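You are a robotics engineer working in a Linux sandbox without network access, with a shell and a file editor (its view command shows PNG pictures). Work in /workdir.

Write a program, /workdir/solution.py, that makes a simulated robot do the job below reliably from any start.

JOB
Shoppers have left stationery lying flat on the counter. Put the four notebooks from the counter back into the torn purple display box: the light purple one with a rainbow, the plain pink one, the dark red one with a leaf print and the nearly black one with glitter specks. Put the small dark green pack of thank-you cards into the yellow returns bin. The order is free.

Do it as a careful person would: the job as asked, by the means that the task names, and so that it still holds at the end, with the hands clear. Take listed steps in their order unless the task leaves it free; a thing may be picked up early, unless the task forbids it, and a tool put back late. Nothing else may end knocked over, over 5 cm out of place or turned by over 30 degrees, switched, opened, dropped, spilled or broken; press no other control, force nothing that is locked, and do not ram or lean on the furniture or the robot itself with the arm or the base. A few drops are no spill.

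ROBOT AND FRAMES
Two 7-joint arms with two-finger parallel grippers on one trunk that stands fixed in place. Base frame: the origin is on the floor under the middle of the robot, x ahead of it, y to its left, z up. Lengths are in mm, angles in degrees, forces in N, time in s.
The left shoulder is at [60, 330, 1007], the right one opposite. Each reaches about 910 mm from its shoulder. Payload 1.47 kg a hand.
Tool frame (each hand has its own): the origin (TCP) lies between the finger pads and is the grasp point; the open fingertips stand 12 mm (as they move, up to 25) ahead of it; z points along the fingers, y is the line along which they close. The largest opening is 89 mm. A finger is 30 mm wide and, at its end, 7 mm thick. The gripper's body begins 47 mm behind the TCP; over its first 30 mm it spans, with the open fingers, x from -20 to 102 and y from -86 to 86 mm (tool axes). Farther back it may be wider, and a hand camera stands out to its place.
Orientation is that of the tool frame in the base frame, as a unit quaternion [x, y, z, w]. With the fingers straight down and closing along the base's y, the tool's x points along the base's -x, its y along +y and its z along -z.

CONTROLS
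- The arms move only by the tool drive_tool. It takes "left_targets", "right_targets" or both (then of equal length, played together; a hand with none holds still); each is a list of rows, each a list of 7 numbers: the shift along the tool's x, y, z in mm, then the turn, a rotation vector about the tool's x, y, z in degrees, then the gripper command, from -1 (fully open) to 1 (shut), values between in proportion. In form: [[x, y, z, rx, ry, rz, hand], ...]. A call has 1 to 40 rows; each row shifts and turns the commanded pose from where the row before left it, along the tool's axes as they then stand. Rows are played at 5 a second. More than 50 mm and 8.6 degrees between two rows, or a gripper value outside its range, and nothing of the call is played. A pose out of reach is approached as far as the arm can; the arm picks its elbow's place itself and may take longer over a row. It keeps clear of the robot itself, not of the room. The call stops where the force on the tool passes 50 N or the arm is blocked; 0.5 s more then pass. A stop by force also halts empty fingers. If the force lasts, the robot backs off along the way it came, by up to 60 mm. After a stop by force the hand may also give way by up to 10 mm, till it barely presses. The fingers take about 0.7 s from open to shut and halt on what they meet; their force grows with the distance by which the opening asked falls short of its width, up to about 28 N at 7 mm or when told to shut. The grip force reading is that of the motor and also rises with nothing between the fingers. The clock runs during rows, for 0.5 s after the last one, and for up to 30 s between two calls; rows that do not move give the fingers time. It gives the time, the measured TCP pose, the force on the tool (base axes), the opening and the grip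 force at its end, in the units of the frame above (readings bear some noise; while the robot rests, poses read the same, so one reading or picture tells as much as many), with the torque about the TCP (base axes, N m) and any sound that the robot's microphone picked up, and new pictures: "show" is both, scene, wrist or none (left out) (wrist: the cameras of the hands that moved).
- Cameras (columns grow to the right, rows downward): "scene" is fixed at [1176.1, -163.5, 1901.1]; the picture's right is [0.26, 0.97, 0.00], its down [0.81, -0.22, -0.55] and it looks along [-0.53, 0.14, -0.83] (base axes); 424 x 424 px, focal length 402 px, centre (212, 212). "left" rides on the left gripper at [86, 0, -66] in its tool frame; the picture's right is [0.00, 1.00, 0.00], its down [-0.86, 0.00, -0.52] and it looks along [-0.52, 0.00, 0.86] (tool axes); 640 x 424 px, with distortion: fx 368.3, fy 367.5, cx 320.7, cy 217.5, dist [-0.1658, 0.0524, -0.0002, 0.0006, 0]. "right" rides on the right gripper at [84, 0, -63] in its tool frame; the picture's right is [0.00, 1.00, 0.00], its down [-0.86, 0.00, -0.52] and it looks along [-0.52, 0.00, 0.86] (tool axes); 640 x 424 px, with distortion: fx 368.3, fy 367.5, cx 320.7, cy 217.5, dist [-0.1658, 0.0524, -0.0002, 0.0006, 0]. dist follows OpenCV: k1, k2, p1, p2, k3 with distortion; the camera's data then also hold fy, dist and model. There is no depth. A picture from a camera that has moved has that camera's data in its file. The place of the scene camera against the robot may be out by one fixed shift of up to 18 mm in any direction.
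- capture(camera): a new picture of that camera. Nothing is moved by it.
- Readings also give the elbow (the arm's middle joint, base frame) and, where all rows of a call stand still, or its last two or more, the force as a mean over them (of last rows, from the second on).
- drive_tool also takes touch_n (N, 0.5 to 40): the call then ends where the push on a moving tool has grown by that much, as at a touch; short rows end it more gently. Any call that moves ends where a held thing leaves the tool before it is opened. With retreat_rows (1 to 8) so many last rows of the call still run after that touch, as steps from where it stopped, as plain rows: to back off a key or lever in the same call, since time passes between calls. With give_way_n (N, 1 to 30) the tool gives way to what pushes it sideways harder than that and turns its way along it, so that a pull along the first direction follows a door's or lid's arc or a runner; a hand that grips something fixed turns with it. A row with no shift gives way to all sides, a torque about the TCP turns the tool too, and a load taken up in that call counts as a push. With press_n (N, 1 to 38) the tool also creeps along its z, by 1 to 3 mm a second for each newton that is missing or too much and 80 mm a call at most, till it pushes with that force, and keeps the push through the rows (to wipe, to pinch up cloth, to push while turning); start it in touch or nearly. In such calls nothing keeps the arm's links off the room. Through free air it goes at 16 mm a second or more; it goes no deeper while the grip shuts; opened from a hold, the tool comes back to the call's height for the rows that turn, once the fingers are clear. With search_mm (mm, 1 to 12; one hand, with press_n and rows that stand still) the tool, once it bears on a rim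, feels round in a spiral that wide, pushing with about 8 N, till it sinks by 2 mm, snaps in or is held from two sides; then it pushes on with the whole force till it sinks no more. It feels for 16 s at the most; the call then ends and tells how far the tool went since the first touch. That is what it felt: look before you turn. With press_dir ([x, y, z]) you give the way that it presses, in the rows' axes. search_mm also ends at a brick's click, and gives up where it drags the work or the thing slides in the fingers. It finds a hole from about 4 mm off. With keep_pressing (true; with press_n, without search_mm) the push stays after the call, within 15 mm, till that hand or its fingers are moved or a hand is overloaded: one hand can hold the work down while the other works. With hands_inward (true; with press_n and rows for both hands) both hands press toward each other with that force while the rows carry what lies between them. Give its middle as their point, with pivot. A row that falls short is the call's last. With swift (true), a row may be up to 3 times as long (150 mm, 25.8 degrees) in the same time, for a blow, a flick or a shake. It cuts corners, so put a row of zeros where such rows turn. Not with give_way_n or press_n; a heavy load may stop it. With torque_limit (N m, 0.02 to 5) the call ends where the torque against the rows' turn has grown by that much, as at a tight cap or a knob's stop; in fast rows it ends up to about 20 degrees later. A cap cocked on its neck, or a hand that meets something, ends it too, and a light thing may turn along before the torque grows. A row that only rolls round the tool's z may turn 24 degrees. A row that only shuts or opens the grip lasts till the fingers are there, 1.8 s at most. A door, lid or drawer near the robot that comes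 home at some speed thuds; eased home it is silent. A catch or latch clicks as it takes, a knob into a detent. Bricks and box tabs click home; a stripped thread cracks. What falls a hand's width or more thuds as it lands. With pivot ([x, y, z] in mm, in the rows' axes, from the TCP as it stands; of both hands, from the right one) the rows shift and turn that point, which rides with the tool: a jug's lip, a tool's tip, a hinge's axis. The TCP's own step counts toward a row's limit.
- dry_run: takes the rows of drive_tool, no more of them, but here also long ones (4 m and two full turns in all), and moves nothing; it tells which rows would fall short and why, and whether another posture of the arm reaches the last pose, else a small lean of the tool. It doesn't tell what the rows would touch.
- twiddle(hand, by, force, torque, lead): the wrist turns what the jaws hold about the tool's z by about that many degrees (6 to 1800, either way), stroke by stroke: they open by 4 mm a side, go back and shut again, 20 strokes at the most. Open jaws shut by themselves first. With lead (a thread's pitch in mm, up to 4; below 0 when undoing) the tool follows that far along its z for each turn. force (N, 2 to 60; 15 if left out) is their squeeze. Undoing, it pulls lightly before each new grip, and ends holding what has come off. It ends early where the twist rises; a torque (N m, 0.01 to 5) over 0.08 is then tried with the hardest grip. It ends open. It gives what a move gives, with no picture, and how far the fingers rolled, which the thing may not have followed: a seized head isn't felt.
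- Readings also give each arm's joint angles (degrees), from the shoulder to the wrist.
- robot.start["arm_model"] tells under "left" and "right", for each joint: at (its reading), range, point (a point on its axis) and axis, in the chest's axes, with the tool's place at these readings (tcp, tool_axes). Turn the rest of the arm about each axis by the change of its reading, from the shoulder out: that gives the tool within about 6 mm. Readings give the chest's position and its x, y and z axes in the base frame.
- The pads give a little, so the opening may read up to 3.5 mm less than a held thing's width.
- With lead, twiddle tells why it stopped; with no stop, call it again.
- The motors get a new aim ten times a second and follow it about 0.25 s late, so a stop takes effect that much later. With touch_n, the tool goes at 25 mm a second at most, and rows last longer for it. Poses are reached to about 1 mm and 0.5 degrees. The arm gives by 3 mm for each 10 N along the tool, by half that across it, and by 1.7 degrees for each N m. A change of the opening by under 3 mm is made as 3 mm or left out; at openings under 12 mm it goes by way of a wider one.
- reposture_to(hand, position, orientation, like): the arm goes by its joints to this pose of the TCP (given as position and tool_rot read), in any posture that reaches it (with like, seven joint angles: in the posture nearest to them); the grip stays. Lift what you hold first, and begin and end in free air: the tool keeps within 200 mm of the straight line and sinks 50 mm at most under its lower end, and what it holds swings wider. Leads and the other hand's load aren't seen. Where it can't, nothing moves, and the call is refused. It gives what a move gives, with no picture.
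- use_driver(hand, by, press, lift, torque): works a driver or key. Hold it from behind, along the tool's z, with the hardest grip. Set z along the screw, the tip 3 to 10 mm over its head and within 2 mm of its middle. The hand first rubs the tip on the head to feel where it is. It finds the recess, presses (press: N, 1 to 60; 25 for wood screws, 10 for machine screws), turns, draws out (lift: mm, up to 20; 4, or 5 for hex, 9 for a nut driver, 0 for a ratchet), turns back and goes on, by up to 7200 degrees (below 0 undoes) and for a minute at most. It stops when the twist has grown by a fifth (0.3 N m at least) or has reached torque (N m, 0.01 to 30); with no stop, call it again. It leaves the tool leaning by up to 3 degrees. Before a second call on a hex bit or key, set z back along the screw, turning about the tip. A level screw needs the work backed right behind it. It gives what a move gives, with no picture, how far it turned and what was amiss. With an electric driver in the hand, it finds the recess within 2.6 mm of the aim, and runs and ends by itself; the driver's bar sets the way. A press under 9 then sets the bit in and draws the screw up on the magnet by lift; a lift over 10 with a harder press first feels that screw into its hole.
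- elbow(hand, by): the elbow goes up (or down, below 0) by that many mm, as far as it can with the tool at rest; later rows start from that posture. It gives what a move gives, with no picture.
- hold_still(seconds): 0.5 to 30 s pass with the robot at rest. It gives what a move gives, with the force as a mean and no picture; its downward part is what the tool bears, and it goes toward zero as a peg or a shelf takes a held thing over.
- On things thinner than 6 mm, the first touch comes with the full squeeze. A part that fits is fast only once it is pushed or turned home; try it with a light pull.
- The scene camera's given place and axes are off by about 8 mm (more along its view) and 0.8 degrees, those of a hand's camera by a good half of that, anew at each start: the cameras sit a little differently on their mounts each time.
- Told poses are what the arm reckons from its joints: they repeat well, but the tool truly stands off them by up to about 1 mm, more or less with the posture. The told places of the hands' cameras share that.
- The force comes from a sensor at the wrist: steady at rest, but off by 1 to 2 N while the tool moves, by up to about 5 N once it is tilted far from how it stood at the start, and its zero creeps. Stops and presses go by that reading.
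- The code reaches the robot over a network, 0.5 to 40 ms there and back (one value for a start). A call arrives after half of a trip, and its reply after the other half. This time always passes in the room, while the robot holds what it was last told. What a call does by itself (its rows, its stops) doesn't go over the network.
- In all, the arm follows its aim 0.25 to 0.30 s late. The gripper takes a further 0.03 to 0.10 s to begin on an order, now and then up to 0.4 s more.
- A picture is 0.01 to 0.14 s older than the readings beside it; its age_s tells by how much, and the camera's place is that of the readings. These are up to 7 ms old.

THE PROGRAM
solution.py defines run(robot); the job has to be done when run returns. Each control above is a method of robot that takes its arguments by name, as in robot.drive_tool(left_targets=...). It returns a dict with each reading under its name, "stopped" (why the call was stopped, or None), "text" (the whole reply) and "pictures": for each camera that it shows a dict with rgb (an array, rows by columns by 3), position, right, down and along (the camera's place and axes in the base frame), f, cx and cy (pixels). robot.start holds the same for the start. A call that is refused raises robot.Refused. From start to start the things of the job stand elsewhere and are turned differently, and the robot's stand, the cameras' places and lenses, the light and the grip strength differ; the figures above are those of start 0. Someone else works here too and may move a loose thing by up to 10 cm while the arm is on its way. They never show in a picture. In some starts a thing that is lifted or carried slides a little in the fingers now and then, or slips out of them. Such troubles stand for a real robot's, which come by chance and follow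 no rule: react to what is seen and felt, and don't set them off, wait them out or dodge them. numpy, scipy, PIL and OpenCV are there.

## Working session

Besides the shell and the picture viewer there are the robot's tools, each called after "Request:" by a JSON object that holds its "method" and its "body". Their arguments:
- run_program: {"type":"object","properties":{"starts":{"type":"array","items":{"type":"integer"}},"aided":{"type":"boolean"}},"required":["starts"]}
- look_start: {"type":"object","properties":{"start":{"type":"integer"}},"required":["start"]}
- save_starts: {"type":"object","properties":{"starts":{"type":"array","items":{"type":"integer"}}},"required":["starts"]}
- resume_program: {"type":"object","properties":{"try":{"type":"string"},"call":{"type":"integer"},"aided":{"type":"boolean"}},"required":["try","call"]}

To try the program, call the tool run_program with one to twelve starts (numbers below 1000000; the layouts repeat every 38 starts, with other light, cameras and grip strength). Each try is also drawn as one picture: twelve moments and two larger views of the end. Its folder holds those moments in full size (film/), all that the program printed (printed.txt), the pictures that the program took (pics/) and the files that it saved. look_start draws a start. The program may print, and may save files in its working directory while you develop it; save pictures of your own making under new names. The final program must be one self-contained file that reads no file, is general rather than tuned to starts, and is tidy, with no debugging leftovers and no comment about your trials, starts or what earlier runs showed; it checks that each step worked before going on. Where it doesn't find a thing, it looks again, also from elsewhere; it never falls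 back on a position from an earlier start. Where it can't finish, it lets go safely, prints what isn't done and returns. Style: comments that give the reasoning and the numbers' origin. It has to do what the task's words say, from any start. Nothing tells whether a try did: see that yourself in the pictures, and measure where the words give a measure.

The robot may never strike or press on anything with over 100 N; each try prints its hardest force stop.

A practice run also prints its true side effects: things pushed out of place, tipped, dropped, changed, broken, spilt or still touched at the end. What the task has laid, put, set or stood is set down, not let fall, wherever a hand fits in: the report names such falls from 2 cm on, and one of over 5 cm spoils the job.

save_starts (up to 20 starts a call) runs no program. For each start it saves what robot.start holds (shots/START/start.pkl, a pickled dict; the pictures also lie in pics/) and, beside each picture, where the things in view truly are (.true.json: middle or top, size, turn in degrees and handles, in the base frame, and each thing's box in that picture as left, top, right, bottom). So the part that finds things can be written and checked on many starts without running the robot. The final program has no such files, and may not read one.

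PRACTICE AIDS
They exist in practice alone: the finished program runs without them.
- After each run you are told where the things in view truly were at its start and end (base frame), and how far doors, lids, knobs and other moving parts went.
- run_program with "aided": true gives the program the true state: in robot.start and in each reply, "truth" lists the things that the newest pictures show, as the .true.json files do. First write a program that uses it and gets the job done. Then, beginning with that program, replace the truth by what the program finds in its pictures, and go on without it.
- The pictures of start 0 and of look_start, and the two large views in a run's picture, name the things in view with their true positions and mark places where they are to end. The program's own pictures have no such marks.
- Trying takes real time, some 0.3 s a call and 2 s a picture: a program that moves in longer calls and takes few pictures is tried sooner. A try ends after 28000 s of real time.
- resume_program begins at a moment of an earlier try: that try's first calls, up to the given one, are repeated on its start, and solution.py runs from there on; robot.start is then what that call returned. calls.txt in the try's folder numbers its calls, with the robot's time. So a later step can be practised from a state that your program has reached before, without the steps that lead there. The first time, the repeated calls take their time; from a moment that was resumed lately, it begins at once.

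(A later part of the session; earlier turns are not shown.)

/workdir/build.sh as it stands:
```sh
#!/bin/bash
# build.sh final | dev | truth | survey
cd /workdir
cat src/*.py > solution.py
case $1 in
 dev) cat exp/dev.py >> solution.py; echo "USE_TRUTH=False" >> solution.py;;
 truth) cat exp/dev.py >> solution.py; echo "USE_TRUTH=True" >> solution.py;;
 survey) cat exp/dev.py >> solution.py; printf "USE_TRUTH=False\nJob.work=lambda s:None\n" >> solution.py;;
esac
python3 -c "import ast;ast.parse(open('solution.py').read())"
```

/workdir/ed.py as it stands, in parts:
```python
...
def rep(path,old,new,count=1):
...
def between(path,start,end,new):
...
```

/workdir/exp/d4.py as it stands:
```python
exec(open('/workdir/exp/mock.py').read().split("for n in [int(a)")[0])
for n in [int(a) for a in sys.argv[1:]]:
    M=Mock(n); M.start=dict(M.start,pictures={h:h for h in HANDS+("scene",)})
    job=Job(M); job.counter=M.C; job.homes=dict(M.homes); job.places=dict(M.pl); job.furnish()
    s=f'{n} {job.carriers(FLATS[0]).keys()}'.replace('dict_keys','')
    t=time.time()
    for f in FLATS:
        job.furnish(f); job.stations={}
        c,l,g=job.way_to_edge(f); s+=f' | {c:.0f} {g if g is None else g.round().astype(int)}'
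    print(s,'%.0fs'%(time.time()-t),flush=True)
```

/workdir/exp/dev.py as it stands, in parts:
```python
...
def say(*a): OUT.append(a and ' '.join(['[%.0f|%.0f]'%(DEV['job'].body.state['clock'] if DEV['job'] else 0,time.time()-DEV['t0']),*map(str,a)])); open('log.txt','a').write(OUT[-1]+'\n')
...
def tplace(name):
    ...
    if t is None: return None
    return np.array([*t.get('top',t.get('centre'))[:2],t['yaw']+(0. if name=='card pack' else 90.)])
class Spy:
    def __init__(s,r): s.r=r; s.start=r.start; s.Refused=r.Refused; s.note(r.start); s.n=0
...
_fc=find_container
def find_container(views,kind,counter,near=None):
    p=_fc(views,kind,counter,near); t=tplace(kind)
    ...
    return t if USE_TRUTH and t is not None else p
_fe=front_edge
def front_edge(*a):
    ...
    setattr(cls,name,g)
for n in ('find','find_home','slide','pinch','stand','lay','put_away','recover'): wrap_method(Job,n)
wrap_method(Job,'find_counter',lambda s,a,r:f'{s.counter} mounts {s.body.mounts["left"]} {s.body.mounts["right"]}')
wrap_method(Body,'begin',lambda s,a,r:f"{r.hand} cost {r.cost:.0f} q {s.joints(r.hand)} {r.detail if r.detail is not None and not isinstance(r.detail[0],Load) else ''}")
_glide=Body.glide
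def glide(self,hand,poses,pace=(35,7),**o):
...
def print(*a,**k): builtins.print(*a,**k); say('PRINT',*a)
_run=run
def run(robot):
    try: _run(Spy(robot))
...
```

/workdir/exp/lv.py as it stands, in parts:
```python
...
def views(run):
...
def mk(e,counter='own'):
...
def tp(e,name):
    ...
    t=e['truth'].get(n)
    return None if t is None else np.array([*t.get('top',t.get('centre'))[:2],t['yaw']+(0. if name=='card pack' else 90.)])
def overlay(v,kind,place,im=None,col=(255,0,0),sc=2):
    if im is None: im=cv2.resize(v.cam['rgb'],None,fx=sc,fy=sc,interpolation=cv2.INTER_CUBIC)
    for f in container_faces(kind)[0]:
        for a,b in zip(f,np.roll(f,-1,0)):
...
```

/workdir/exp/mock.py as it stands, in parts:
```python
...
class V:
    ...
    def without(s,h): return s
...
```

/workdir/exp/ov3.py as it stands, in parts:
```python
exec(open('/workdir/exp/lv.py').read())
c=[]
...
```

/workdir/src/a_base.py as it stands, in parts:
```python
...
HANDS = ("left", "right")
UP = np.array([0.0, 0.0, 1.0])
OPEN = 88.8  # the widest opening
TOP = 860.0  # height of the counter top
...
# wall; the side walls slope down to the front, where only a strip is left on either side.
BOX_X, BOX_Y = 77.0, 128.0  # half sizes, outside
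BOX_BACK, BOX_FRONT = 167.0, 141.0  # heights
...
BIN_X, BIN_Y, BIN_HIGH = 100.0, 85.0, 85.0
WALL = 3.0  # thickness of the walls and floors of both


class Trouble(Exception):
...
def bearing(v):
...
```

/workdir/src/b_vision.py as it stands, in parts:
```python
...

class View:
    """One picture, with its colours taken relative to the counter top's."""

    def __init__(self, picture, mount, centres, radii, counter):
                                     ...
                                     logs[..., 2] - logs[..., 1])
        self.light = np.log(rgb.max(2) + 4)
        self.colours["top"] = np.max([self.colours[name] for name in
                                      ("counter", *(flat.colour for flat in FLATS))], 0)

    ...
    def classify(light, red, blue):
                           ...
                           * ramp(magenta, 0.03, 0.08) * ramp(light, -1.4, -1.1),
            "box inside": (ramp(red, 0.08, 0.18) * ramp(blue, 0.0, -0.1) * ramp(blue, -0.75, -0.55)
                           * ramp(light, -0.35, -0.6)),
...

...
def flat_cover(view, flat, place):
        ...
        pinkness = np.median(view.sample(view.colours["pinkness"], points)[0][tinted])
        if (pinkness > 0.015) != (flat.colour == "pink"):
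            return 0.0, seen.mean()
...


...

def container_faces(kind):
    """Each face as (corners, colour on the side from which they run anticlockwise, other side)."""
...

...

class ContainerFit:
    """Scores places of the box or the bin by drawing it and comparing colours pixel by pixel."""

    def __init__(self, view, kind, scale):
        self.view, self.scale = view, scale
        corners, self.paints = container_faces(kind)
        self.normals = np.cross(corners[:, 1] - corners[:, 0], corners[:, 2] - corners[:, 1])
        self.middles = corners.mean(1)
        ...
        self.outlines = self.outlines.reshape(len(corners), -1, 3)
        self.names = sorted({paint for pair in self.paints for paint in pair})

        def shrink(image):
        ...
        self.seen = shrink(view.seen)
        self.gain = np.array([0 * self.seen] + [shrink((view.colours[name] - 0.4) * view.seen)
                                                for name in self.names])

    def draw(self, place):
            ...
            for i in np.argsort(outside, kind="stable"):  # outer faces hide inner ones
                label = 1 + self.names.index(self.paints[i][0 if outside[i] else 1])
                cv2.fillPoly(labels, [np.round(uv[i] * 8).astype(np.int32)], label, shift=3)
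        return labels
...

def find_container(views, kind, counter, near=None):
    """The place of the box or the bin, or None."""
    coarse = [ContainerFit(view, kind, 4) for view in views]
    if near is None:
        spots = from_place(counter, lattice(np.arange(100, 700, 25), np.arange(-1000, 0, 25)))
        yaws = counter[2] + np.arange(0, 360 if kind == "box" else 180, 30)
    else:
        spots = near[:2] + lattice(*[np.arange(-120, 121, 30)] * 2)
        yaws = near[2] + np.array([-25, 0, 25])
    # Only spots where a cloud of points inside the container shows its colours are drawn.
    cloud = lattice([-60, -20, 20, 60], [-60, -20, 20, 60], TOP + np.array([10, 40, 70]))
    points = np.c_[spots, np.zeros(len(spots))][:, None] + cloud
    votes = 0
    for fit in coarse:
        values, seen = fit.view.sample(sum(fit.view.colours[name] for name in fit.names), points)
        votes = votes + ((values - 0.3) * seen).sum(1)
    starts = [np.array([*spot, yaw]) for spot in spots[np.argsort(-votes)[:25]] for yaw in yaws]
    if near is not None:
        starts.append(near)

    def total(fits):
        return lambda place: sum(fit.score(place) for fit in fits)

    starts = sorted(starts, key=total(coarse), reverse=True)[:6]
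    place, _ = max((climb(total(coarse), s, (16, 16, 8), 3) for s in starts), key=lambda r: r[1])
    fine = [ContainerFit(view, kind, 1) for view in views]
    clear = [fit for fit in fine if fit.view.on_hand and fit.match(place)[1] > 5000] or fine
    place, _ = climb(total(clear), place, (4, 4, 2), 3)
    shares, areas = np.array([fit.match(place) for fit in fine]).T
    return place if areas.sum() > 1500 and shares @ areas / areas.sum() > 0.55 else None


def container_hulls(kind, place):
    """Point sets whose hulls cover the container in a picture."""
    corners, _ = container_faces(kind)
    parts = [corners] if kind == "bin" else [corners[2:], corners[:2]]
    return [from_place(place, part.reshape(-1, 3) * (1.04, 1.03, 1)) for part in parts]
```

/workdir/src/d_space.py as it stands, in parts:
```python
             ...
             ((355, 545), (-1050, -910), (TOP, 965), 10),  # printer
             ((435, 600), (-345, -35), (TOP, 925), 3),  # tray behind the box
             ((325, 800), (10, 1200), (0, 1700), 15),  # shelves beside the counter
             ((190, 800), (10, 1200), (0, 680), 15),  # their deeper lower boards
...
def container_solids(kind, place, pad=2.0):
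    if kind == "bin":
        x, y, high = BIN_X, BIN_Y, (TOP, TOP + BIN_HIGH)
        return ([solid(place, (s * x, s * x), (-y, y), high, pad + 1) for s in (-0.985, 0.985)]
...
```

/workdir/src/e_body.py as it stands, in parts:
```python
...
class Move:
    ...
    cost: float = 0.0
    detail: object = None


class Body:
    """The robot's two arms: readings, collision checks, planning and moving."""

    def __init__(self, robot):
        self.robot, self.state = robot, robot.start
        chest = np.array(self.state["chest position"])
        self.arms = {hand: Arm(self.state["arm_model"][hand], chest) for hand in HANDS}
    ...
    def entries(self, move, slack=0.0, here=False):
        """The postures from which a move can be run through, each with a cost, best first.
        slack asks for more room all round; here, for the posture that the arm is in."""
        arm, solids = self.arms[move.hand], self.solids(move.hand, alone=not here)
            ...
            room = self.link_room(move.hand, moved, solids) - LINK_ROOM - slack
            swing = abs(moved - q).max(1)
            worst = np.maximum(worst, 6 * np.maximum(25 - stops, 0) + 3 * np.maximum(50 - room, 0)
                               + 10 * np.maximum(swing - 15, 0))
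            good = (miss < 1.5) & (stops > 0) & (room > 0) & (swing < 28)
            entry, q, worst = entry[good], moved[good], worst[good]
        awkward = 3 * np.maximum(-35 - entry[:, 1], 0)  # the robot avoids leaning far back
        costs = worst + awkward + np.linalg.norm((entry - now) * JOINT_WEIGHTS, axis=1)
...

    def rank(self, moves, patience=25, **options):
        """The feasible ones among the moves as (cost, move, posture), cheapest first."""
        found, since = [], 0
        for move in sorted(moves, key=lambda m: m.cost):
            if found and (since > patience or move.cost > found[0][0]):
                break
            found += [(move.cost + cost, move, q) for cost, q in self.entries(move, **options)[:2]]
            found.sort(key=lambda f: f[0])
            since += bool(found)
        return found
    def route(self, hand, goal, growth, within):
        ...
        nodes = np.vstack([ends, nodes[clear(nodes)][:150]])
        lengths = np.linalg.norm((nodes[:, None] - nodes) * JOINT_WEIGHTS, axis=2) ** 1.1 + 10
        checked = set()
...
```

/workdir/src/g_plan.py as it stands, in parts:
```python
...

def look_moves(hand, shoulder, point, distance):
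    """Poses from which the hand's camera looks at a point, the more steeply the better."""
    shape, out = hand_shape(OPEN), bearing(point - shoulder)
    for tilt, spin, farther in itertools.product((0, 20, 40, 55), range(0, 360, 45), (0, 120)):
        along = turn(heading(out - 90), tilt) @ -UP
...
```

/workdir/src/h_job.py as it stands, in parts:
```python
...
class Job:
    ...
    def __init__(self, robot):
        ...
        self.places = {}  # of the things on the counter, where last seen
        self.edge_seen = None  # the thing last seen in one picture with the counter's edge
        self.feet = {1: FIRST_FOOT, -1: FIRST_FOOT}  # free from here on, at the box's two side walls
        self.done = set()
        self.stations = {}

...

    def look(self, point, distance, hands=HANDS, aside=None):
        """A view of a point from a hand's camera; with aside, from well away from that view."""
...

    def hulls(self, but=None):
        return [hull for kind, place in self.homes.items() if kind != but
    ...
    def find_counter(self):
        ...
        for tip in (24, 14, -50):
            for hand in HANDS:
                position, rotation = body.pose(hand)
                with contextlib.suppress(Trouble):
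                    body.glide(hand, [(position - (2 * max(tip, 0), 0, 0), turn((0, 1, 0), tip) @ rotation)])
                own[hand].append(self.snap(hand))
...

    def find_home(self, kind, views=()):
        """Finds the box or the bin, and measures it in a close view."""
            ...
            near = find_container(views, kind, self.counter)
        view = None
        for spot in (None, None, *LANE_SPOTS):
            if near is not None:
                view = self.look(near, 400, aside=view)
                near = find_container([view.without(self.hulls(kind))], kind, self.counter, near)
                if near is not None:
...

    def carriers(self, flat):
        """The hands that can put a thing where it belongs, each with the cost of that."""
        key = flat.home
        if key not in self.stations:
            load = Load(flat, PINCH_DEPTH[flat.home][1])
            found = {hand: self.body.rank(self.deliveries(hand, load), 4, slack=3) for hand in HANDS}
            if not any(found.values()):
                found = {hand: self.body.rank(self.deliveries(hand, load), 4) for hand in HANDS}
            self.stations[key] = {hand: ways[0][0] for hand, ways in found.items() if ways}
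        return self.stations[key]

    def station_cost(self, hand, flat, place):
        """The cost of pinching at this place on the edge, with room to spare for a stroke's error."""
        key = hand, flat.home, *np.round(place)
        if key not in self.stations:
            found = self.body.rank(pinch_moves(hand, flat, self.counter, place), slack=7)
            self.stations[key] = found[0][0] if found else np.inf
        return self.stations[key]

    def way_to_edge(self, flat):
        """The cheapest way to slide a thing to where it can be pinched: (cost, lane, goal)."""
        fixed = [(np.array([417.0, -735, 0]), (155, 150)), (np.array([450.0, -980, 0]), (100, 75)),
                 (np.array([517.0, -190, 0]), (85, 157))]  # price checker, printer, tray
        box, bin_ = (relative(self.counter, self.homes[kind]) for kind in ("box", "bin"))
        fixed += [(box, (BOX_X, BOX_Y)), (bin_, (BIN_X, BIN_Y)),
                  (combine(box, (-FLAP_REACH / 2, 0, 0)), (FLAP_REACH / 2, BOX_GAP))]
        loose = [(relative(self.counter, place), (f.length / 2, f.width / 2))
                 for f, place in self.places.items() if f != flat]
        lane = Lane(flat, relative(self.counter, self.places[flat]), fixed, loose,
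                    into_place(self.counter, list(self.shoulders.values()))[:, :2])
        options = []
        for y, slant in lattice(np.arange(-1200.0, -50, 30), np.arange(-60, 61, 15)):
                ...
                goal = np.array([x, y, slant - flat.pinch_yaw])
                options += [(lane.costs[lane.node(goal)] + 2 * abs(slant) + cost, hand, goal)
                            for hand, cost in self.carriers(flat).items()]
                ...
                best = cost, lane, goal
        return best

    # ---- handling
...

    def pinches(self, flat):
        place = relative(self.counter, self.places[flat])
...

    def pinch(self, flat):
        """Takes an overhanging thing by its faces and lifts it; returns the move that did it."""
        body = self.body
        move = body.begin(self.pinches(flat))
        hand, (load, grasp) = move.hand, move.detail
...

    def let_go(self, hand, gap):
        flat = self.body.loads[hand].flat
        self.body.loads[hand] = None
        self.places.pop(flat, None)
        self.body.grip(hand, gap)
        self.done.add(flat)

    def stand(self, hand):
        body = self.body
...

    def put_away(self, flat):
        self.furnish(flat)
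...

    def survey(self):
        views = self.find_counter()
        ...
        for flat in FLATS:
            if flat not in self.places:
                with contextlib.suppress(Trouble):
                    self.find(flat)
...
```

```bash
cd /workdir && cat > tmp/e2.py <<'EOF'
from ed import *
between('a','BOX_X, BOX_Y =','WALL = 3.0','''BOX_X, BOX_Y = 74.0, 125.0  # half sizes, outside
BOX_BACK, BOX_FRONT = 165.0, 143.0  # heights
BOX_GAP = 83.0  # half width of the torn opening
FLAP_REACH, FLAP_HIGH = 137.0, 28.0  # the torn flap lies on the counter before the opening
# The returns bin, likewise; its own x points from the low, labelled wall to the high one.
BIN_X, BIN_Y = 100.0, 84.0
BIN_BACK, BIN_FRONT = 84.0, 55.0
''')
rep('d','(TOP, TOP + BIN_HIGH)','(TOP, TOP + BIN_BACK)')
rep('b','''        self.light = np.log(rgb.max(2) + 4)
''','''        self.logs, self.light = logs, np.log(rgb.max(2) + 4)
''')
between('b','def container_faces(','class ContainerFit','''def container_rim(kind):
    """The top edge of each wall, from its start to its end, going round anticlockwise."""
    if kind == "bin":
        x, y, back, front = BIN_X, BIN_Y, BIN_BACK, BIN_FRONT
    else:
        x, y, back, front = BOX_X, BOX_Y, BOX_BACK, BOX_FRONT
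    ring = [(-x, -y, front), (x, -y, back), (x, y, back), (-x, y, front)]
    ring = ring + ring[:1] if kind == "bin" else [(-x, -BOX_GAP, front), *ring, (-x, BOX_GAP, front)]
    return np.array(list(zip(ring, ring[1:]))) + UP * TOP


def container_faces(kind):
    """The corners of the floor, the walls and the flap; anticlockwise as seen from outside."""
    x, y = (BOX_X, BOX_Y) if kind == "box" else (BIN_X, BIN_Y)
    faces = [np.array([(-x, -y, WALL), (-x, y, WALL), (x, y, WALL), (x, -y, WALL)]) + UP * TOP]
    faces += [[(*a[:2], TOP), (*b[:2], TOP), b, a] for a, b in container_rim(kind)]
    if kind == "box":
        faces.append(np.array([(-FLAP_REACH, 76, 3), (-FLAP_REACH, -76, 3),
                               (-x - 10, -76, FLAP_HIGH), (-x - 10, 76, FLAP_HIGH)]) + UP * TOP)
    return np.array(faces, float)


def rim_contrast(view, kind, place, widths):
    """How much the colour changes across a container's rim, drawn at this place."""
    starts, ends = from_place(place, container_rim(kind)).transpose(1, 0, 2)
    points = np.linspace(starts, ends, 24)[1:-1]
    out = np.cross(points - view.eye, ends - starts)
    out /= np.linalg.norm(out, axis=-1, keepdims=True)
    logs, seen = view.sample(view.logs, points + np.outer((1, -1), widths)[..., None, None, None] * out)
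    change = np.tanh(2 * np.linalg.norm(logs[0] - logs[1], axis=-1)) * seen[0] * seen[1]
    return np.average(change.mean((0, 1)), weights=np.linalg.norm(ends - starts, axis=1))


''')
rep('b','''        corners, self.paints = container_faces(kind)
''','''        corners = container_faces(kind)
        self.names = ["box outside", "box inside"] if kind == "box" else ["bin"]
''')
rep('b','''        self.names = sorted({paint for pair in self.paints for paint in pair})
''','')
rep('b','''                label = 1 + self.names.index(self.paints[i][0 if outside[i] else 1])
''','''                label = 1 if outside[i] else len(self.names)
''')
between('b','def find_container(','def container_hulls','''def find_container(views, kind, counter, near=None):
    """The place of the box or the bin, or None: roughly by its colours, then by its rim."""
    tray = from_place(counter, lattice(*TRAY))  # as brown inside as the box
    masked = [view.without([tray] * (kind == "box")) for view in views]
    coarse = [ContainerFit(view, kind, 4) for view in masked]
    if near is None:
        spots = from_place(counter, lattice(np.arange(100, 700, 25), np.arange(-1000, 0, 25)))
        yaws = counter[2] + np.arange(0, 360 if kind == "box" else 180, 30)
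    else:
        spots = near[:2] + lattice(*[np.arange(-120, 121, 30)] * 2)
        yaws = near[2] + np.array([-25, 0, 25])
    # Only spots where a cloud of points inside the container shows its colours are drawn.
    cloud = lattice([-60, -20, 20, 60], [-60, -20, 20, 60], TOP + np.array([10, 40, 70]))
    points = np.c_[spots, np.zeros(len(spots))][:, None] + cloud
    votes = 0
    for fit in coarse:
        values, seen = fit.view.sample(sum(fit.view.colours[name] for name in fit.names), points)
        votes = votes + ((values - 0.3) * seen).sum(1)
    starts = [np.array([*spot, yaw]) for spot in spots[np.argsort(-votes)[:25]] for yaw in yaws]

    def colours(place):
        return sum(fit.score(place) for fit in coarse)

    starts = sorted(starts, key=colours, reverse=True)[:6]
    place, _ = max((climb(colours, start, (16, 16, 8), 3) for start in starts), key=lambda r: r[1])
    if near is not None:
        starts = [place, near]
        if kind == "bin":  # which end is the low one shows only now
            starts += [climb(colours, place + (0, 0, flip), (8, 8, 4), 3)[0] for flip in (90, 180, 270)]
        found = []
        for start in starts:
            for widths, steps in (((3, 6), (4, 4, 2)), ((1.5, 3), (2, 2, 1))):
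                start, rim = climb(lambda p: rim_contrast(views[0], kind, p, widths), start, steps, 3)
            found.append((rim + colours(start) / max(colours(place), 1), start))
        place = max(found, key=lambda f: f[0])[1]
    shares, areas = np.array([fit.match(place) for fit in coarse]).T
    return place if areas.sum() > 1500 and shares @ areas / areas.sum() > 0.55 else None


''')
between('b','    corners, _ = container_faces(kind)\n    parts','    return [from_place(place, part','''    corners = container_faces(kind)
    parts = [corners] if kind == "bin" else [corners[:-1], corners[[0, -1]]]
''')
rep('a','''WALL = 3.0  # thickness of the walls and floors of both
''','''WALL = 3.0  # thickness of the walls and floors of both
TRAY = (435, 600), (-345, -35), (TOP, 925)  # behind the box; x, y and z in the counter's frame
''')
rep('d','''             ((435, 600), (-345, -35), (TOP, 925), 3),  # tray behind the box
''','''             (*TRAY, 3),
''')
rep('exp/lv.py','container_faces(kind)[0]','container_faces(kind)')
rep('exp/lv.py',"    return None if t is None else np.array([*t.get('top',t.get('centre'))[:2],t['yaw']+(0. if name=='card pack' else 90.)])","    return None if t is None else combine(np.array([*t.get('top',t.get('centre'))[:2],t['yaw']+(0. if name=='card pack' else 90.)]),(1.5,-2,2) if name=='box' else (0,0,0))")
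EOF
python3 tmp/e2.py; cat > exp/ct.py <<'EOF'
exec(open('/workdir/exp/lv.py').read())
rng=np.random.default_rng(0)
for r in ('012_start9','013_start0','013_start1','013_start2','013_start4'):
    L=views(r); t={k:next(tp(e,k) for e in L if tp(e,k) is not None) for k in('box','bin')}; C=L[-1]['counter']
    V=[mk(e,C) for e in L[:8]]; s=r
    for kind in ('box','bin'):
        t0=time.time(); p=find_container(V[:6],kind,C); s+=f' | {kind} wide {None if p is None else np.r_[(p-t[kind])[:2],wrap(p[2]-t[kind][2])].round()}'
        i=6+(kind=='bin'); v=V[i].without(container_hulls('box',t['box']) if kind=='bin' else [])
        for near in (p,t[kind]+(60,-50,10)):
            q=find_container([v],kind,C,near); s+=f' {None if q is None else np.r_[(q-t[kind])[:2],wrap(q[2]-t[kind][2])]}'
        s+=' %.2f %.2f'%(rim_contrast(v,kind,q,(1.5,3)),ContainerFit(v,kind,4).match(q)[0])
    print(s,'%.1f'%(time.time()-t0))
L=views('010_start9')
for e in L:
    e['start']['mounts']={'left':np.array((-1.5,3.8,2.8)),'right':np.array((-2.2,1,8.5)),'scene':np.zeros(3)}
t={k:next(tp(e,k) for e in L if tp(e,k) is not None) for k in('box','bin')}
for i,kind in ((21,'box'),(32,'box'),(29,'bin')):
    e=L[i]; e['camera']=min(HANDS,key=lambda h:np.linalg.norm(np.array(e['state'][h+'_position'])-e['pic']['position'])); v=mk(e)
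    for near in (t[kind],t[kind]+(60,-50,10)):
        q=find_container([v],kind,e['counter'],near); print(i,kind,None if q is None else (q-t[kind],rim_contrast(v,kind,q,(1.5,3)),ContainerFit(v,kind,4).match(q)[0]))
EOF
OMP_NUM_THREADS=1 python3 exp/ct.py
```

```text
012_start9 | box wide [-1. -0.  0.] [ 0.3  0.  -0.7] [-0.5  0.   0. ] 0.68 0.96 | bin wide [ 1. -2. -2.] [-3.5  0.5  0.6] [-3.5  0.5  0.5] 0.96 0.95 1.0
013_start0 | box wide [ 1. -0.  0.] [-2.   3.2  0.2] [-2.   3.   0.5] 0.70 0.96 | bin wide [ 2. -9. -4.] [2.3 2.5 0. ] [2.  2.  0.2] 0.96 0.88 1.0
013_start1 | box wide [-3. -0. -0.] [3.5 0.9 0.6] [3.5 1.  0.5] 0.77 0.96 | bin wide [  0. -13.   1.] [ 6.2 -2.5  0.3] [ 6.  -2.5  0.2] 0.94 0.96 1.0
013_start2 | box wide [-0. -0.  0.] [ 4.8 -1.2  0.7] [ 3.5 -3.   0.8] 0.77 0.97 | bin wide [ 2.  8. -4.] [ 3.6 -2.  -0.3] [ 4.  -2.  -0.2] 0.93 0.93 1.0
013_start4 | box wide [ 0.  1. -0.] [-2.1 -1.9 -1.1] [-2.  -2.  -1.2] 0.74 0.97 | bin wide [  2.  -1. 180.] [-3.5 -2.7 -0.6] [-3.5 -2.5 -0.8] 0.98 0.95 1.0
21 box (array([-1. ,  1.5, -0.5]), np.float64(0.6956294243885465), np.float32(0.74341416))
21 box (array([-16.,  70.,  16.]), np.float64(0.29298576215993716), np.float32(0.8374688))
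32 box (array([-1. ,  1.5, -0.5]), np.float64(0.6884678358641937), np.float32(0.6651323))
32 box (array([-31.,  69.,  23.]), np.float64(0.32145376816715887), np.float32(0.74246216))
29 bin (array([-3. ,  1. ,  0.5]), np.float64(0.7421518231509068), np.float32(0.6269002))
29 bin (array([-3. ,  1. ,  0.5]), np.float64(0.7421518231509068), np.float32(0.6269002))
```

```bash
cd /workdir && cat > exp/ct2.py <<'EOF'
exec(open('/workdir/exp/lv.py').read())
L=views('010_start9')
for e in L:
    e['start']['mounts']={'left':np.array((-1.5,3.8,2.8)),'right':np.array((-2.2,1,8.5)),'scene':np.zeros(3)}
t={k:next(tp(e,k) for e in L if tp(e,k) is not None) for k in('box','bin')}
rows=[]
for i,kind in ((21,'box'),(32,'box'),(29,'bin')):
    e=L[i]; e['camera']=min(HANDS,key=lambda h:np.linalg.norm(np.array(e['state'][h+'_position'])-e['pic']['position'])); v=mk(e)
    c=(np.dstack([v.colours['box inside' if kind=='box' else 'bin'],v.colours['counter' if kind=='box' else 'green'],v.colours['box outside']])*255*(0.4+0.6*v.seen[...,None])).astype(np.uint8)
    rows.append(np.hstack([overlay(v,kind,t[kind],sc=1),c]))
save('tmp/o.png',cv2.resize(np.vstack(rows),None,fx=.8,fy=.8,interpolation=cv2.INTER_AREA))
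EOF
OMP_NUM_THREADS=1 python3 exp/ct2.py
```

```text
(no output)
```

View /workdir/tmp/o.png

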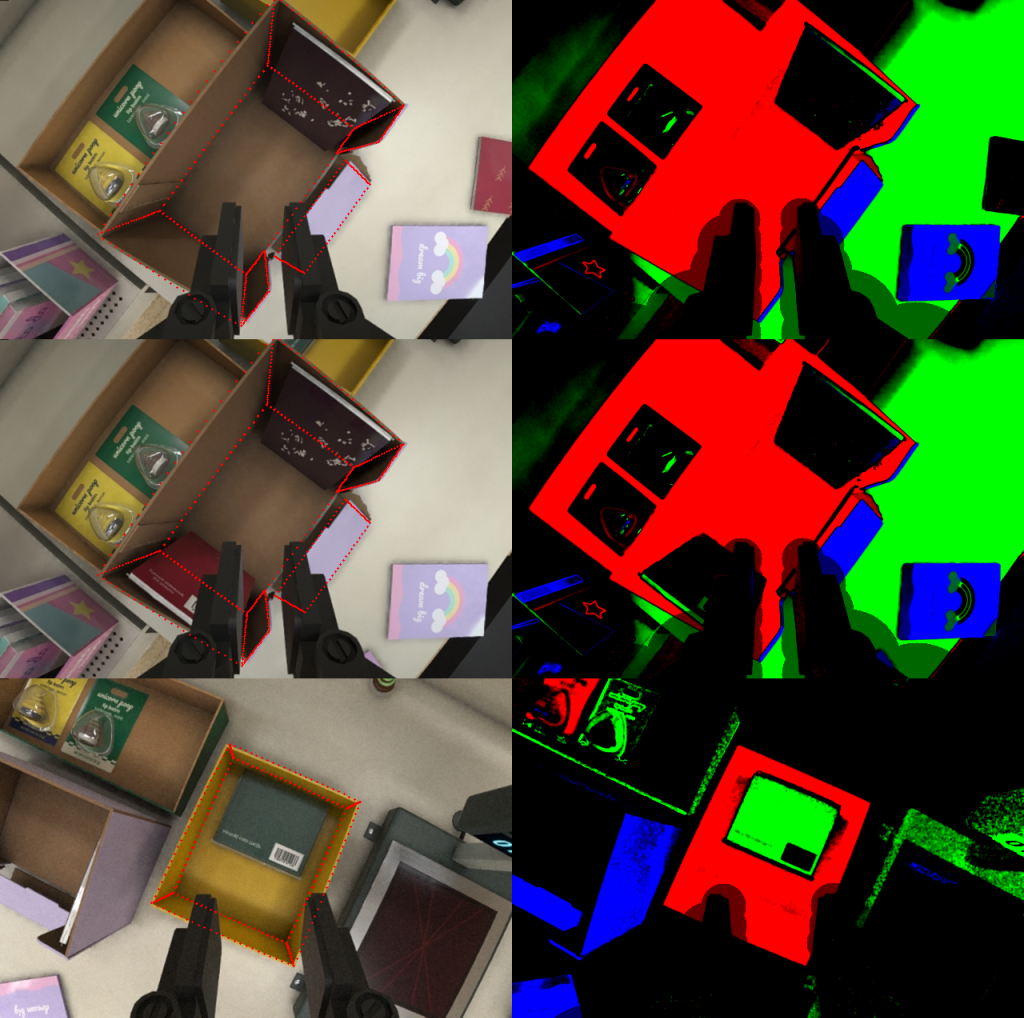

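```bash
cd /workdir && grep " done " tmp/mock_all.txt | cut -c1-160 | tail -n +5; V=1 OMP_NUM_THREADS=1 timeout 300 python3 exp/mock.py 3 2>&1 | cut -c1-190 | grep -B3 -A2 None | head -40
```

```text
10 done 5 {'begin': 27, 'route_t': 2.4, 'slide': 9, 'pinch': 5, 'stand': 4, 'lay': 1} clock 292 calls 156 cpu 68
11 done 5 {'begin': 26, 'route_t': 7.1, 'slide': 8, 'pinch': 5, 'stand': 4, 'noroute': 1, 'lay': 1} clock 282 calls 155 cpu 73
```

```bash
cd /workdir && V=1 OMP_NUM_THREADS=1 timeout 400 python3 exp/mock.py 8 > tmp/m8.txt 2>&1; grep -B2 -A1 None tmp/m8.txt | cut -c1-190| head -30; tail -1 tmp/m8.txt
```

```text
     left cost 84 [-59.4  22.2 -38.9 131.7  30.4 123.2  92.7] 
52 stand []
       route left [-51.5  11.7 -37.4 142.1  38.3 117.3 101.4] -> [ -98.2   61.7  144.   134.3  -31.8  100.3 -123.2] 0.7 None 1.0s
       route left [-51.5  11.7 -37.4 142.1  38.3 117.3 101.4] -> [ -98.2   61.7  144.   134.3  -31.8  100.3 -123.2] 0.7 None 1.7s
       route left [-51.5  11.7 -37.4 142.1  38.3 117.3 101.4] -> [ -98.2   61.7  144.   134.3  -31.8  100.3 -123.2] 0.1 None 5.0s
       route left [-51.5  11.7 -37.4 142.1  38.3 117.3 101.4] -> [ -98.2   61.7  144.   134.3  -31.8  100.3 -123.2] 0.1 3 3.0s
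--
     left cost 128 [ 62.1  28.   34.5 121.9 -31.2 127.2 -93.1] 
185 stand []
       route left [  54.4   18.8   33.4  132.4  -38.2  121.7 -100.5] -> [  99.5   70.9 -132.9  122.8   48.   111.3  -37.9] 0.7 None 3.1s
       route left [  54.4   18.8   33.4  132.4  -38.2  121.7 -100.5] -> [  99.5   70.9 -132.9  122.8   48.   111.3  -37.9] 0.7 4 0.6s
8 done 5 {'begin': 29, 'route_t': 16.6, 'slide': 11, 'pinch': 5, 'stand': 4, 'noroute': 4, 'lay': 1} clock 336 calls 179 cpu 87
```

```bash
cd /workdir && cat > tmp/e3.py <<'EOF'
from ed import *
rep('e','''    detail: object = None

''','''    detail: object = None
    onward: list = None  # of (cost, posture): the ways to begin the step after this one


def swing(a, b):
    """How much an arm has to move between two postures."""
    return np.linalg.norm((a - b) * JOINT_WEIGHTS, axis=-1)

''')
rep('e','''        """The postures from which a move can be run through, each with a cost, best first.
''','''        """The postures from which a move can be run through, as (cost, posture).
''')
rep('e','''            swing = abs(moved - q).max(1)
''','''            jump = abs(moved - q).max(1)
''')
rep('e','np.maximum(swing - 15, 0)','np.maximum(jump - 15, 0)')
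rep('e','(swing < 28)','(jump < 28)')
between('e','        awkward = 3 *','    def rank(','''        costs = move.cost + worst + 3 * np.maximum(-35 - entry[:, 1], 0)  # it avoids leaning far back
        if move.onward:  # a load is best carried the short way
            later, postures = map(np.array, zip(*move.onward))
            costs += (later + 2 * swing(q[:, None], postures)).min(1)
        return list(zip(costs, entry))

''')
rep('e','''        """The feasible ones among the moves as (cost, move, posture), cheapest first."""
        found, since = [], 0
''','''        """The feasible ones among the moves as (cost, move, posture), cheapest first, with the way
        there included."""
        found, since = [], 0
''')
rep('e','''            found += [(move.cost + cost, move, q) for cost, q in self.entries(move, **options)[:2]]
            found.sort(key=lambda f: f[0])
''','''            weight = 1 if self.loads[move.hand] is None else 2
            ways = [(cost + weight * swing(q, self.joints(move.hand)), move, q)
                    for cost, q in self.entries(move, **options)]
            found = sorted(found + sorted(ways, key=lambda f: f[0])[:2], key=lambda f: f[0])
''')
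rep('e','np.linalg.norm((nodes[:, None] - nodes) * JOINT_WEIGHTS, axis=2) ** 1.1','swing(nodes[:, None], nodes) ** 1.1')
between('h','    def carriers(','    def way_to_edge(','''    def carriers(self, flat):
        """The hands that can put a thing where it belongs, each with its ways to begin that."""
        def ways(hand, slack):
            found = []
            for move in sorted(self.deliveries(hand, Load(flat, PINCH_DEPTH[flat.home][1])),
                               key=lambda m: m.cost):
                if not found or move.cost < min(cost for cost, _ in found) + 100:
                    found += self.body.entries(move, slack)
            return found

        if flat.home not in self.plans:
            found = {hand: ways(hand, 3) for hand in HANDS}
            if not any(found.values()):
                found = {hand: ways(hand, 0) for hand in HANDS}
            self.plans[flat.home] = {hand: found[hand] for hand in HANDS if found[hand]}
        return self.plans[flat.home]

    def pinches(self, flat, place):
        return [replace(move, onward=ways) for hand, ways in self.carriers(flat).items()
                for move in pinch_moves(hand, flat, self.counter, place)]

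    def station_cost(self, flat, place):
        """The cost of pinching at this place on the edge, with room to spare for a stroke's error,
        and of putting the thing away from there."""
        key = flat.home, *np.round(place)
        if key not in self.plans:
            self.plans[key] = min((cost for move in self.pinches(flat, place)
                                   for cost, _ in self.body.entries(move, 7)), default=np.inf)
        return self.plans[key]

''')
between('h','                options += [(lane.costs','        return best\n','''                options.append((lane.costs[lane.node(goal)] + 2 * abs(slant), goal))
        best = np.inf, lane, None
        least = min((cost for ways in self.carriers(flat).values() for cost, _ in ways), default=np.inf)
        for cost, goal in sorted(options, key=lambda option: option[0]):
            if cost + least + 200 >= best[0]:  # no station costs less
                break
            cost += self.station_cost(flat, goal)
            if cost < best[0]:
                best = cost, lane, goal
''')
between('h','    def pinches(self, flat):','    def pinch(self','''    def ways_to_pinch(self, flat):
        return self.pinches(flat, relative(self.counter, self.places[flat]))

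''')
s=open('src/h_job.py').read().replace('self.pinches(flat))','self.ways_to_pinch(flat))').replace('self.stations','self.plans'); open('src/h_job.py','w').write(s)
EOF
python3 tmp/e3.py; pkill -f exp/mock.py; grep " done " tmp/mock_all.txt | cut -c1-160 | tail -n +7; OMP_NUM_THREADS=1 python3 exp/d4.py 3 7 2 15 18 > tmp/a.txt 2>&1 & cd /workdir; OMP_NUM_THREADS=1 python3 exp/d4.py 10 19 23 1 12 > tmp/b.txt 2>&1; wait; cat tmp/a.txt tmp/b.txt
```

```text
15 done 5 {'begin': 28, 'route_t': 1.5, 'slide': 10, 'pinch': 5, 'stand': 4, 'lay': 1} clock 293 calls 161 cpu 46
18 done 5 {'begin': 28, 'route_t': 4.5, 'slide': 10, 'pinch': 5, 'stand': 4, 'lay': 1} clock 322 calls 176 cpu 49
19 done 5 {'begin': 28, 'route_t': 2.4, 'slide': 10, 'pinch': 5, 'stand': 4, 'lay': 1} clock 303 calls 164 cpu 64
3 (['left']) | 527 [  24 -270   60] | 409 [ 24 -60 -60] | 13184 [  24 -300   60] | 34468 [  24 -300   60] | 528 [   22 -1200   -90] 8s
7 (['left']) | 473 [  32 -300   45] | 541 [ 24 -60 -60] | 14614 [  32 -600  -45] | 551 [  33 -660  -30] | 544 [  26 -960  -45] 7s
2 (['left']) | 534 [  33 -300  -30] | 660 [ 24 -90  60] | 616 [  24 -450  -60] | 592 [  24 -660  -60] | 584 [  26 -930 -135] 6s
15 (['left']) | 405 [  32 -300  -45] | 637 [ 24 -60  60] | 543 [  24 -450  -60] | 592 [  32 -630  -45] | 467 [  22 -750  -90] 4s
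18 (['left']) | 452 [  32 -300  -45] | 724 [ 24 -60  60] | 681 [  24 -450  -60] | 531 [  24 -630  -60] | 8758 [  22 -480 -150] 6s
10 (['left']) | 509 [  24 -300   60] | 422 [ 32 -60 -45] | 958 [  32 -420   45] | 706 [  32 -720  -45] | 645 [   26 -1050   -45] 7s
19 (['left']) | 688 [  24 -300   60] | 534 [ 33 -60 -30] | 4608 [  24 -390   60] | 26680 [  24 -390   60] | 525 [   26 -1080   -45] 8s
23 (['left']) | 859 [  32 -300  -45] | 2225 [  24 -300  -60] | 695 [  24 -420  -60] | 672 [  24 -660  -60] | 502 [  23 -780  -60] 5s
1 (['right']) | 2161 [  24 -180  -60] | 850 [  24 -180  -60] | 493 [  33 -480   30] | 400 [  37 -690    0] | 375 [  22 -900  -90] 5s
12 (['left']) | 1304 [  24 -300   60] | 475 [  32 -120  -45] | 1417 [  24 -810  -60] | 983 [  24 -810  -60] | 474 [   26 -1080   -45] 9s
```

```bash
cd /workdir && cat > tmp/e4.py <<'EOF'
from ed import *
rep('b','def container_hulls(','''def shows_inside(view, flat, home):
    """Whether a good piece of a thing's cover is to be seen inside its container."""
    fit = ContainerFit(view, flat.home, 1)
    inside = ndimage.binary_erosion(fit.draw(home) == len(fit.names), iterations=4) & (view.seen > 0)
    red, light, blue = view.logs[inside].T
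    colours = view.classify(light + SHADE * (flat.home == "box"), red - light, blue - light)
    tinted = colours[flat.colour] > 0.5
    if flat.colour in ("lilac", "pink"):
        tinted &= (colours["pinkness"] > PINKNESS) == (flat.colour == "pink")
    pixel = np.linalg.norm(view.eye - (*home[:2], TOP + 50)) / view.cam["f"]
    return tinted.sum() * pixel ** 2 > 0.08 * flat.length * flat.width  # it is seen nearly edge-on


def container_hulls(''')
rep('b','(pinkness > 0.015)','(pinkness > PINKNESS)')
rep('b','''class View:
''','''PINKNESS = 0.015  # parts the pink cover from the lilac one
SHADE = 0.6  # how much darker, in logs, a cover is inside the box


class View:
''')
rep('b','''            "box inside": (ramp''','''            "box inside": (ramp''')
rep('b','''        self.gain = np.array([0 * self.seen] + [shrink((view.colours[name] - 0.4) * view.seen)
                                                for name in self.names])
''','''        # Other colours count against a place; inside, where things may stand, only the counter's does.
        against = [0.4] * len(self.names)
        if filled:
            against[-1] = 0.1 + 0.3 * view.colours["counter"]
        self.gain = np.array([0 * self.seen] + [shrink((view.colours[name] - cost) * view.seen)
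                                                for name, cost in zip(self.names, against)])
''')
rep('b','def __init__(self, view, kind, scale):','def __init__(self, view, kind, scale, filled=False):')
rep('b','coarse = [ContainerFit(view, kind, 4) for view in masked]','coarse = [ContainerFit(view, kind, 4, near is not None) for view in masked]')
rep('b','''            found.append((rim + colours(start) / max(colours(place), 1), start))
        place = max(found, key=lambda f: f[0])[1]
''','''            found.append((rim + colours(start) / max(colours(place), 1), rim, start))
        _, rim, place = max(found, key=lambda f: f[0])
        if rim < 0.45:  # a true fit gives 0.65 and more, a false one about 0.3
            return None
''')
rep('g','''def look_moves(hand, shoulder, point, distance):''','''def look_moves(hand, shoulder, shape, point, distance):''')
rep('g','''    shape, out = hand_shape(OPEN), bearing(point - shoulder)
''','''    out = bearing(point - shoulder)
''')
between('h','    def look(self','    def hulls(','''    def look(self, point, distance, aside=None):
        """A view of a point from a hand's camera; with aside, from well away from that view. A
        loaded hand looks for itself, or it would have to be parked high up with its load."""
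        body, point = self.body, np.array([*point[:2], TOP])
        shapes = ({hand: body.shape(hand) for hand in HANDS if body.loads[hand]}
                  or dict.fromkeys(HANDS, hand_shape(OPEN)))
        moves = [move for hand, shape in shapes.items()
                 for move in look_moves(hand, self.shoulders[hand], shape, point, distance)
                 if aside is None or np.linalg.norm(move.steps[0][0] + move.steps[0][1] @ CAMERA - aside.eye) > 130]
        hand = body.begin(moves).hand
        if body.loads[hand] is None:
            body.grip(hand, OPEN)
        return self.snap(hand)

''')
between('h','    def let_go(','    def stand(','''    def let_go(self, hand, gap):
        flat = self.body.loads[hand].flat
        self.body.loads[hand] = None
        self.places.pop(flat, None)
        self.body.grip(hand, gap)

''')
between('h','    def put_away(','    def survey(','''    def put_back(self, pinch):
        """Lays a load down where it was picked up, by the same way backward."""
        body, hand = self.body, pinch.hand
        body.begin([replace(pinch, steps=pinch.steps[:2:-1], onward=None)], self.over_counter)
        above, before, (_, rotation, _), *lift = pinch.steps
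        body.glide(hand, lift[::-1], (20, 5))
        body.glide(hand, [(pinch.detail[1], rotation)], (3, 5), touch_n=2.0)
        self.let_go(hand, PINCH_GAP)
        body.glide(hand, [before, above])

    def deliver(self, pinch):
        """Takes the pinched thing to its container, which is measured anew after any mishap."""
        body, hand, flat = self.body, pinch.hand, pinch.detail[0].flat
        for attempt in range(4):
            try:
                if attempt:
                    self.find_home(flat.home)
                    self.furnish(flat)
                return (self.stand if flat.home == "box" else self.lay)(hand)
            except (Trouble, self.robot.Refused) as trouble:
                if body.loads[hand] is None:
                    raise
                print(f"{flat.name}: {trouble}")
                body.back_off(hand)
                if body.loads[hand] is None:
                    raise
        raise Trouble(f"there is no way into the {flat.home}")

    def is_home(self, flat):
        """Looks into the container, if need be from two sides."""
        view = None
        for _ in range(2):
            view = self.find_home(flat.home, aside=view)
            if shows_inside(view, flat, self.homes[flat.home]):
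                self.done.add(flat)
                self.places.pop(flat, None)
                break
        self.glance([view])
        return flat in self.done

    def put_away(self, flat):
        self.furnish(flat)
        self.plans = {}
        for _ in range(14):
            if self.body.rank(self.ways_to_pinch(flat)):
                if self.edge_seen == flat:
                    break
                self.find(flat)
                if self.body.rank(self.ways_to_pinch(flat)):
                    break
            self.slide(flat)
        else:
            raise Trouble("it would not come to the edge")
        self.deliver(self.pinch(flat))
        if not self.is_home(flat):
            raise Trouble(f"it does not show in the {flat.home}")

''')
rep('h','''    def find_home(self, kind, views=()):''','''    def find_home(self, kind, views=(), aside=None):''')
rep('h','''        view = None
        for spot in (None, None, *LANE_SPOTS):
            if near is not None:
                view = self.look(near, 400, aside=view)
''','''        view = aside
        for spot in (None, None, *LANE_SPOTS):
            if near is not None:
                view = self.look(near, 400, aside=view)
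''')
rep('h','''        move = body.begin(self.ways_to_pinch(flat))
''','''        move = self.last_pinch = body.begin(self.ways_to_pinch(flat))
''')
rep('h','''        self.plans = {}

    def left''','''        self.plans = {}  # kept while the room stays the same
        self.last_pinch = None
        self.lifted = set()  # what has been in a hand, and so may be in its container

    def left''')
rep('h','''        self.edge_seen = None
        body.check_load(hand)
''','''        self.edge_seen = None
        body.check_load(hand)
        self.lifted.add(flat)
''')
between('h','            try:\n                if flat not in self.places','def run(','''            try:
                if flat in self.lifted and self.is_home(flat):
                    continue
                if flat not in self.places or failures[flat]:
                    self.find(flat)
                self.lifted.discard(flat)
                self.put_away(flat)
            except (Trouble, self.robot.Refused) as trouble:
                print(f"{flat.name}: {trouble}")
                failures[flat] += 1
                self.recover()

    def recover(self):
        """Gets both hands empty and clear of everything."""
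        body = self.body
        for hand in HANDS:
            with contextlib.suppress(Trouble, self.robot.Refused):
                if body.loads[hand] is not None:
                    self.put_back(self.last_pinch)
            with contextlib.suppress(Trouble, self.robot.Refused):
                if body.loads[hand] is not None:  # as a last resort, straight down from where it is
                    position, rotation = body.pose(hand)
                    body.glide(hand, [(position - UP * 400, rotation)], (8, 5), touch_n=2.0)
            body.loads[hand] = None
            if body.asked[hand] < RELEASE_GAP:
                body.grip(hand, PINCH_GAP)
            body.back_off(hand)


''')
rep('h','''    for hand in HANDS:
        job.body.park(hand)
''','''    for hand in HANDS:
        with contextlib.suppress(Trouble, robot.Refused):
            job.body.park(hand)
''')
rep('exp/dev.py',"'put_away','recover')","'put_away','recover','put_back','is_home')")
rep('exp/dev.py',"_fe=front_edge",'''_si=shows_inside
def shows_inside(v,f,h):
    r=_si(v,f,h); say('  inside',f.name,v.index,r); return r
_fe=front_edge''')
rep('exp/dev.py',"    return np.array([*t.get('top',t.get('centre'))[:2],t['yaw']+(0. if name=='card pack' else 90.)])","    return combine(np.array([*t.get('top',t.get('centre'))[:2],t['yaw']+(0. if name=='card pack' else 90.)]),(1.5,-2,2) if name=='box' else (0,0,0))")
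rep('exp/dev.py',"{r.detail if r.detail is not None and not isinstance(r.detail[0],Load) else ''}","{'' if r.detail is None else r.detail if not isinstance(r.detail[0],Load) else (r.detail[0].depth,round(r.detail[0].aside))}")
rep('exp/mock.py',"def find_container(","def shows_inside(*a): return True\ndef find_container(")
EOF
python3 tmp/e4.py; OMP_NUM_THREADS=1 python3 exp/ct.py | cut -c1-230; OMP_NUM_THREADS=1 python3 exp/mock.py 8; ./build.sh dev
```

```text
012_start9 | box wide [-1. -0.  0.] [ 0.3  0.  -0.7] [-0.5  0.   0. ] 0.68 0.96 | bin wide [ 1. -2. -2.] [-3.5  0.5  0.6] [-3.5  0.5  0.5] 0.96 0.95 0.9
013_start0 | box wide [ 1. -0.  0.] [-2.   3.2  0.2] [-2.   3.   0.5] 0.70 0.96 | bin wide [ 2. -9. -4.] [2.3 2.5 0. ] [2.  2.  0.2] 0.96 0.88 0.9
013_start1 | box wide [-3. -0. -0.] [3.5 0.9 0.6] [3.5 1.  0.5] 0.77 0.96 | bin wide [  0. -13.   1.] [ 6.2 -2.5  0.3] [ 6.  -2.5  0.2] 0.94 0.96 0.9
013_start2 | box wide [-0. -0.  0.] [ 4.8 -1.2  0.7] [ 3.5 -3.   0.8] 0.77 0.97 | bin wide [ 2.  8. -4.] [ 3.6 -2.  -0.3] [ 4.  -2.  -0.2] 0.93 0.93 1.0
013_start4 | box wide [ 0.  1. -0.] [-2.1 -1.9 -1.1] [-2.  -2.  -1.2] 0.74 0.97 | bin wide [  2.  -1. 180.] [-3.5 -2.7 -0.6] [-3.5 -2.5 -0.8] 0.98 0.95 1.1
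21 box (array([-1. ,  1.5, -0.5]), np.float64(0.6956294243885465), np.float32(0.74341416))
21 box (array([-1. ,  1.5, -0.5]), np.float64(0.6956294243885465), np.float32(0.74341416))
32 box (array([-1. ,  1.5, -0.5]), np.float64(0.6884678358641937), np.float32(0.6651323))
32 box (array([-1. ,  1.5, -0.5]), np.float64(0.6884678358641937), np.float32(0.6651323))
29 bin (array([-3. ,  1. ,  0.5]), np.float64(0.7421518231509068), np.float32(0.6269002))
29 bin (array([-3. ,  1. ,  0.5]), np.float64(0.7421518231509068), np.float32(0.6269002))
8 done 5 {'begin': 29, 'route_t': 2.2, 'slide': 11, 'pinch': 5, 'stand': 4, 'lay': 1} clock 314 calls 167 cpu 107
```

```bash
cd /workdir && ./build.sh dev && tail -1 solution.py && pgrep -f exp/mock.py
```

```text
USE_TRUTH=False
```

Request:
{"method": "run_program", "body": {"starts": [3,0], "aided": true}}

```text
start 3: the program ran to its end; ended at 460 s after 234 calls; force stops 0; side effects: none; picture: runs/014_start3/film.png
truly, at the start (base frame, mm): rainbow notebook middle [310.0, 195.0, 863.0], turned 1.0 degrees; torn display box top [561.0, 260.0, 863.0], turned -90.0 degrees; plain notebook middle [285.0, 416.0, 863.0], turned 26.0 degrees; leaf notebook middle [320.0, 10.0, 863.0], turned -90.0 degrees; glitter notebook middle [320.0, -140.0, 863.0], turned -90.0 degrees; small thank-you card pack middle [391.0, -533.0, 865.0], turned -89.0 degrees; returns bin middle [666.0, 8.0, 902.0], turned -99.0 degrees; price checker switch middle [506.0, -163.0, 899.0], turned to 12.0 degrees (shut -12.0, open 12.0); void key middle [506.0, -240.0, 898.0], slid to -0.0 (shut 0.0, open 3.0); torn box flap middle [455.0, 252.0, 870.0], turned to -0.0 degrees (shut 88.0, open 0.0); torn display box middle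 [560.0, 260.0, 944.0], turned -90.0 degrees; clear key middle [506.0, -300.0, 898.0], slid to -0.0 (shut 0.0, open 3.0)
truly, at the end (base frame, mm): 
truly, parts that move: price checker switch turns from -12 (shut) to 12 (open) degrees: 12 at the start, 12 to 12 on the way, 12 at the end; void key slides from 0 (shut) to 3 (open) mm: -0 at the start, -0 to -0 on the way, -0 at the end; torn box flap turns from 88 (shut) to 0 (open) degrees: -0 at the start, -0 to -0 on the way, -0 at the end; clear key slides from 0 (shut) to 3 (open) mm: -0 at the start, -0 to -0 on the way, -0 at the end; top stock chest drawer slides from 0 (shut) to 615 (open) mm: 0 at the start, 0 to 0 on the way, 0 at the end; second stock chest drawer slides from 0 (shut) to 615 (open) mm: 0 at the start, 0 to 0 on the way, 0 at the end; print key slides from 0 (shut) to 3 (open) mm: -0 at the start, -0 to -0 on the way, -0 at the end; right counter cupboard door turns from 0 (shut) to 108 (open) degrees: 0 at the start, 0 to 0 on the way, 0 at the end
glitter notebook: no arm has a way to do this step

start 0: the program ran to its end; ended at 364 s after 222 calls; force stops 0; side effects: none; picture: runs/014_start0/film.png
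truly, at the start (base frame, mm): rainbow notebook middle [469.0, 19.0, 863.0], turned 139.0 degrees; torn display box top [602.0, 263.0, 863.0], turned -45.0 degrees; plain notebook middle [305.0, 194.0, 863.0], turned -38.0 degrees; leaf notebook middle [608.0, -85.0, 863.0], turned -45.0 degrees; glitter notebook middle [733.0, -184.0, 863.0], turned 36.0 degrees; small thank-you card pack middle [839.0, -391.0, 865.0], turned 132.0 degrees; returns bin middle [764.0, 71.0, 902.0], turned -45.0 degrees
truly, at the end (base frame, mm): rainbow notebook middle [664.0, 202.0, 936.0], turned 47.0 degrees; torn display box top [602.0, 262.0, 863.0], turned -45.0 degrees; plain notebook middle [674.0, 197.0, 937.0], turned 47.0 degrees; leaf notebook middle [537.0, 333.0, 937.0], turned -132.0 degrees; glitter notebook middle [659.0, 213.0, 935.0], turned -133.0 degrees; small thank-you card pack middle [792.0, 104.0, 868.0], turned 135.0 degrees; returns bin middle [765.0, 71.0, 902.0], turned -45.0 degrees
truly, parts that move: torn box flap turns from 88 (shut) to 0 (open) degrees: -0 at the start, -0 to -0 on the way, -0 at the end; top stock chest drawer slides from 0 (shut) to 615 (open) mm: 0 at the start, 0 to 0 on the way, 0 at the end; price checker switch turns from -12 (shut) to 12 (open) degrees: 12 at the start, 12 to 12 on the way, 12 at the end; void key slides from 0 (shut) to 3 (open) mm: -0 at the start, -0 to -0 on the way, -0 at the end; clear key slides from 0 (shut) to 3 (open) mm: -0 at the start, -0 to -0 on the way, -0 at the end; second stock chest drawer slides from 0 (shut) to 615 (open) mm: 0 at the start, 0 to 0 on the way, 0 at the end; left counter cupboard door turns from 0 (shut) to 108 (open) degrees: 0 at the start, 0 to 0 on the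 way, 0 at the end; right counter cupboard door turns from 0 (shut) to 108 (open) degrees: 0 at the start, 0 to 0 on the way, 0 at the end
```

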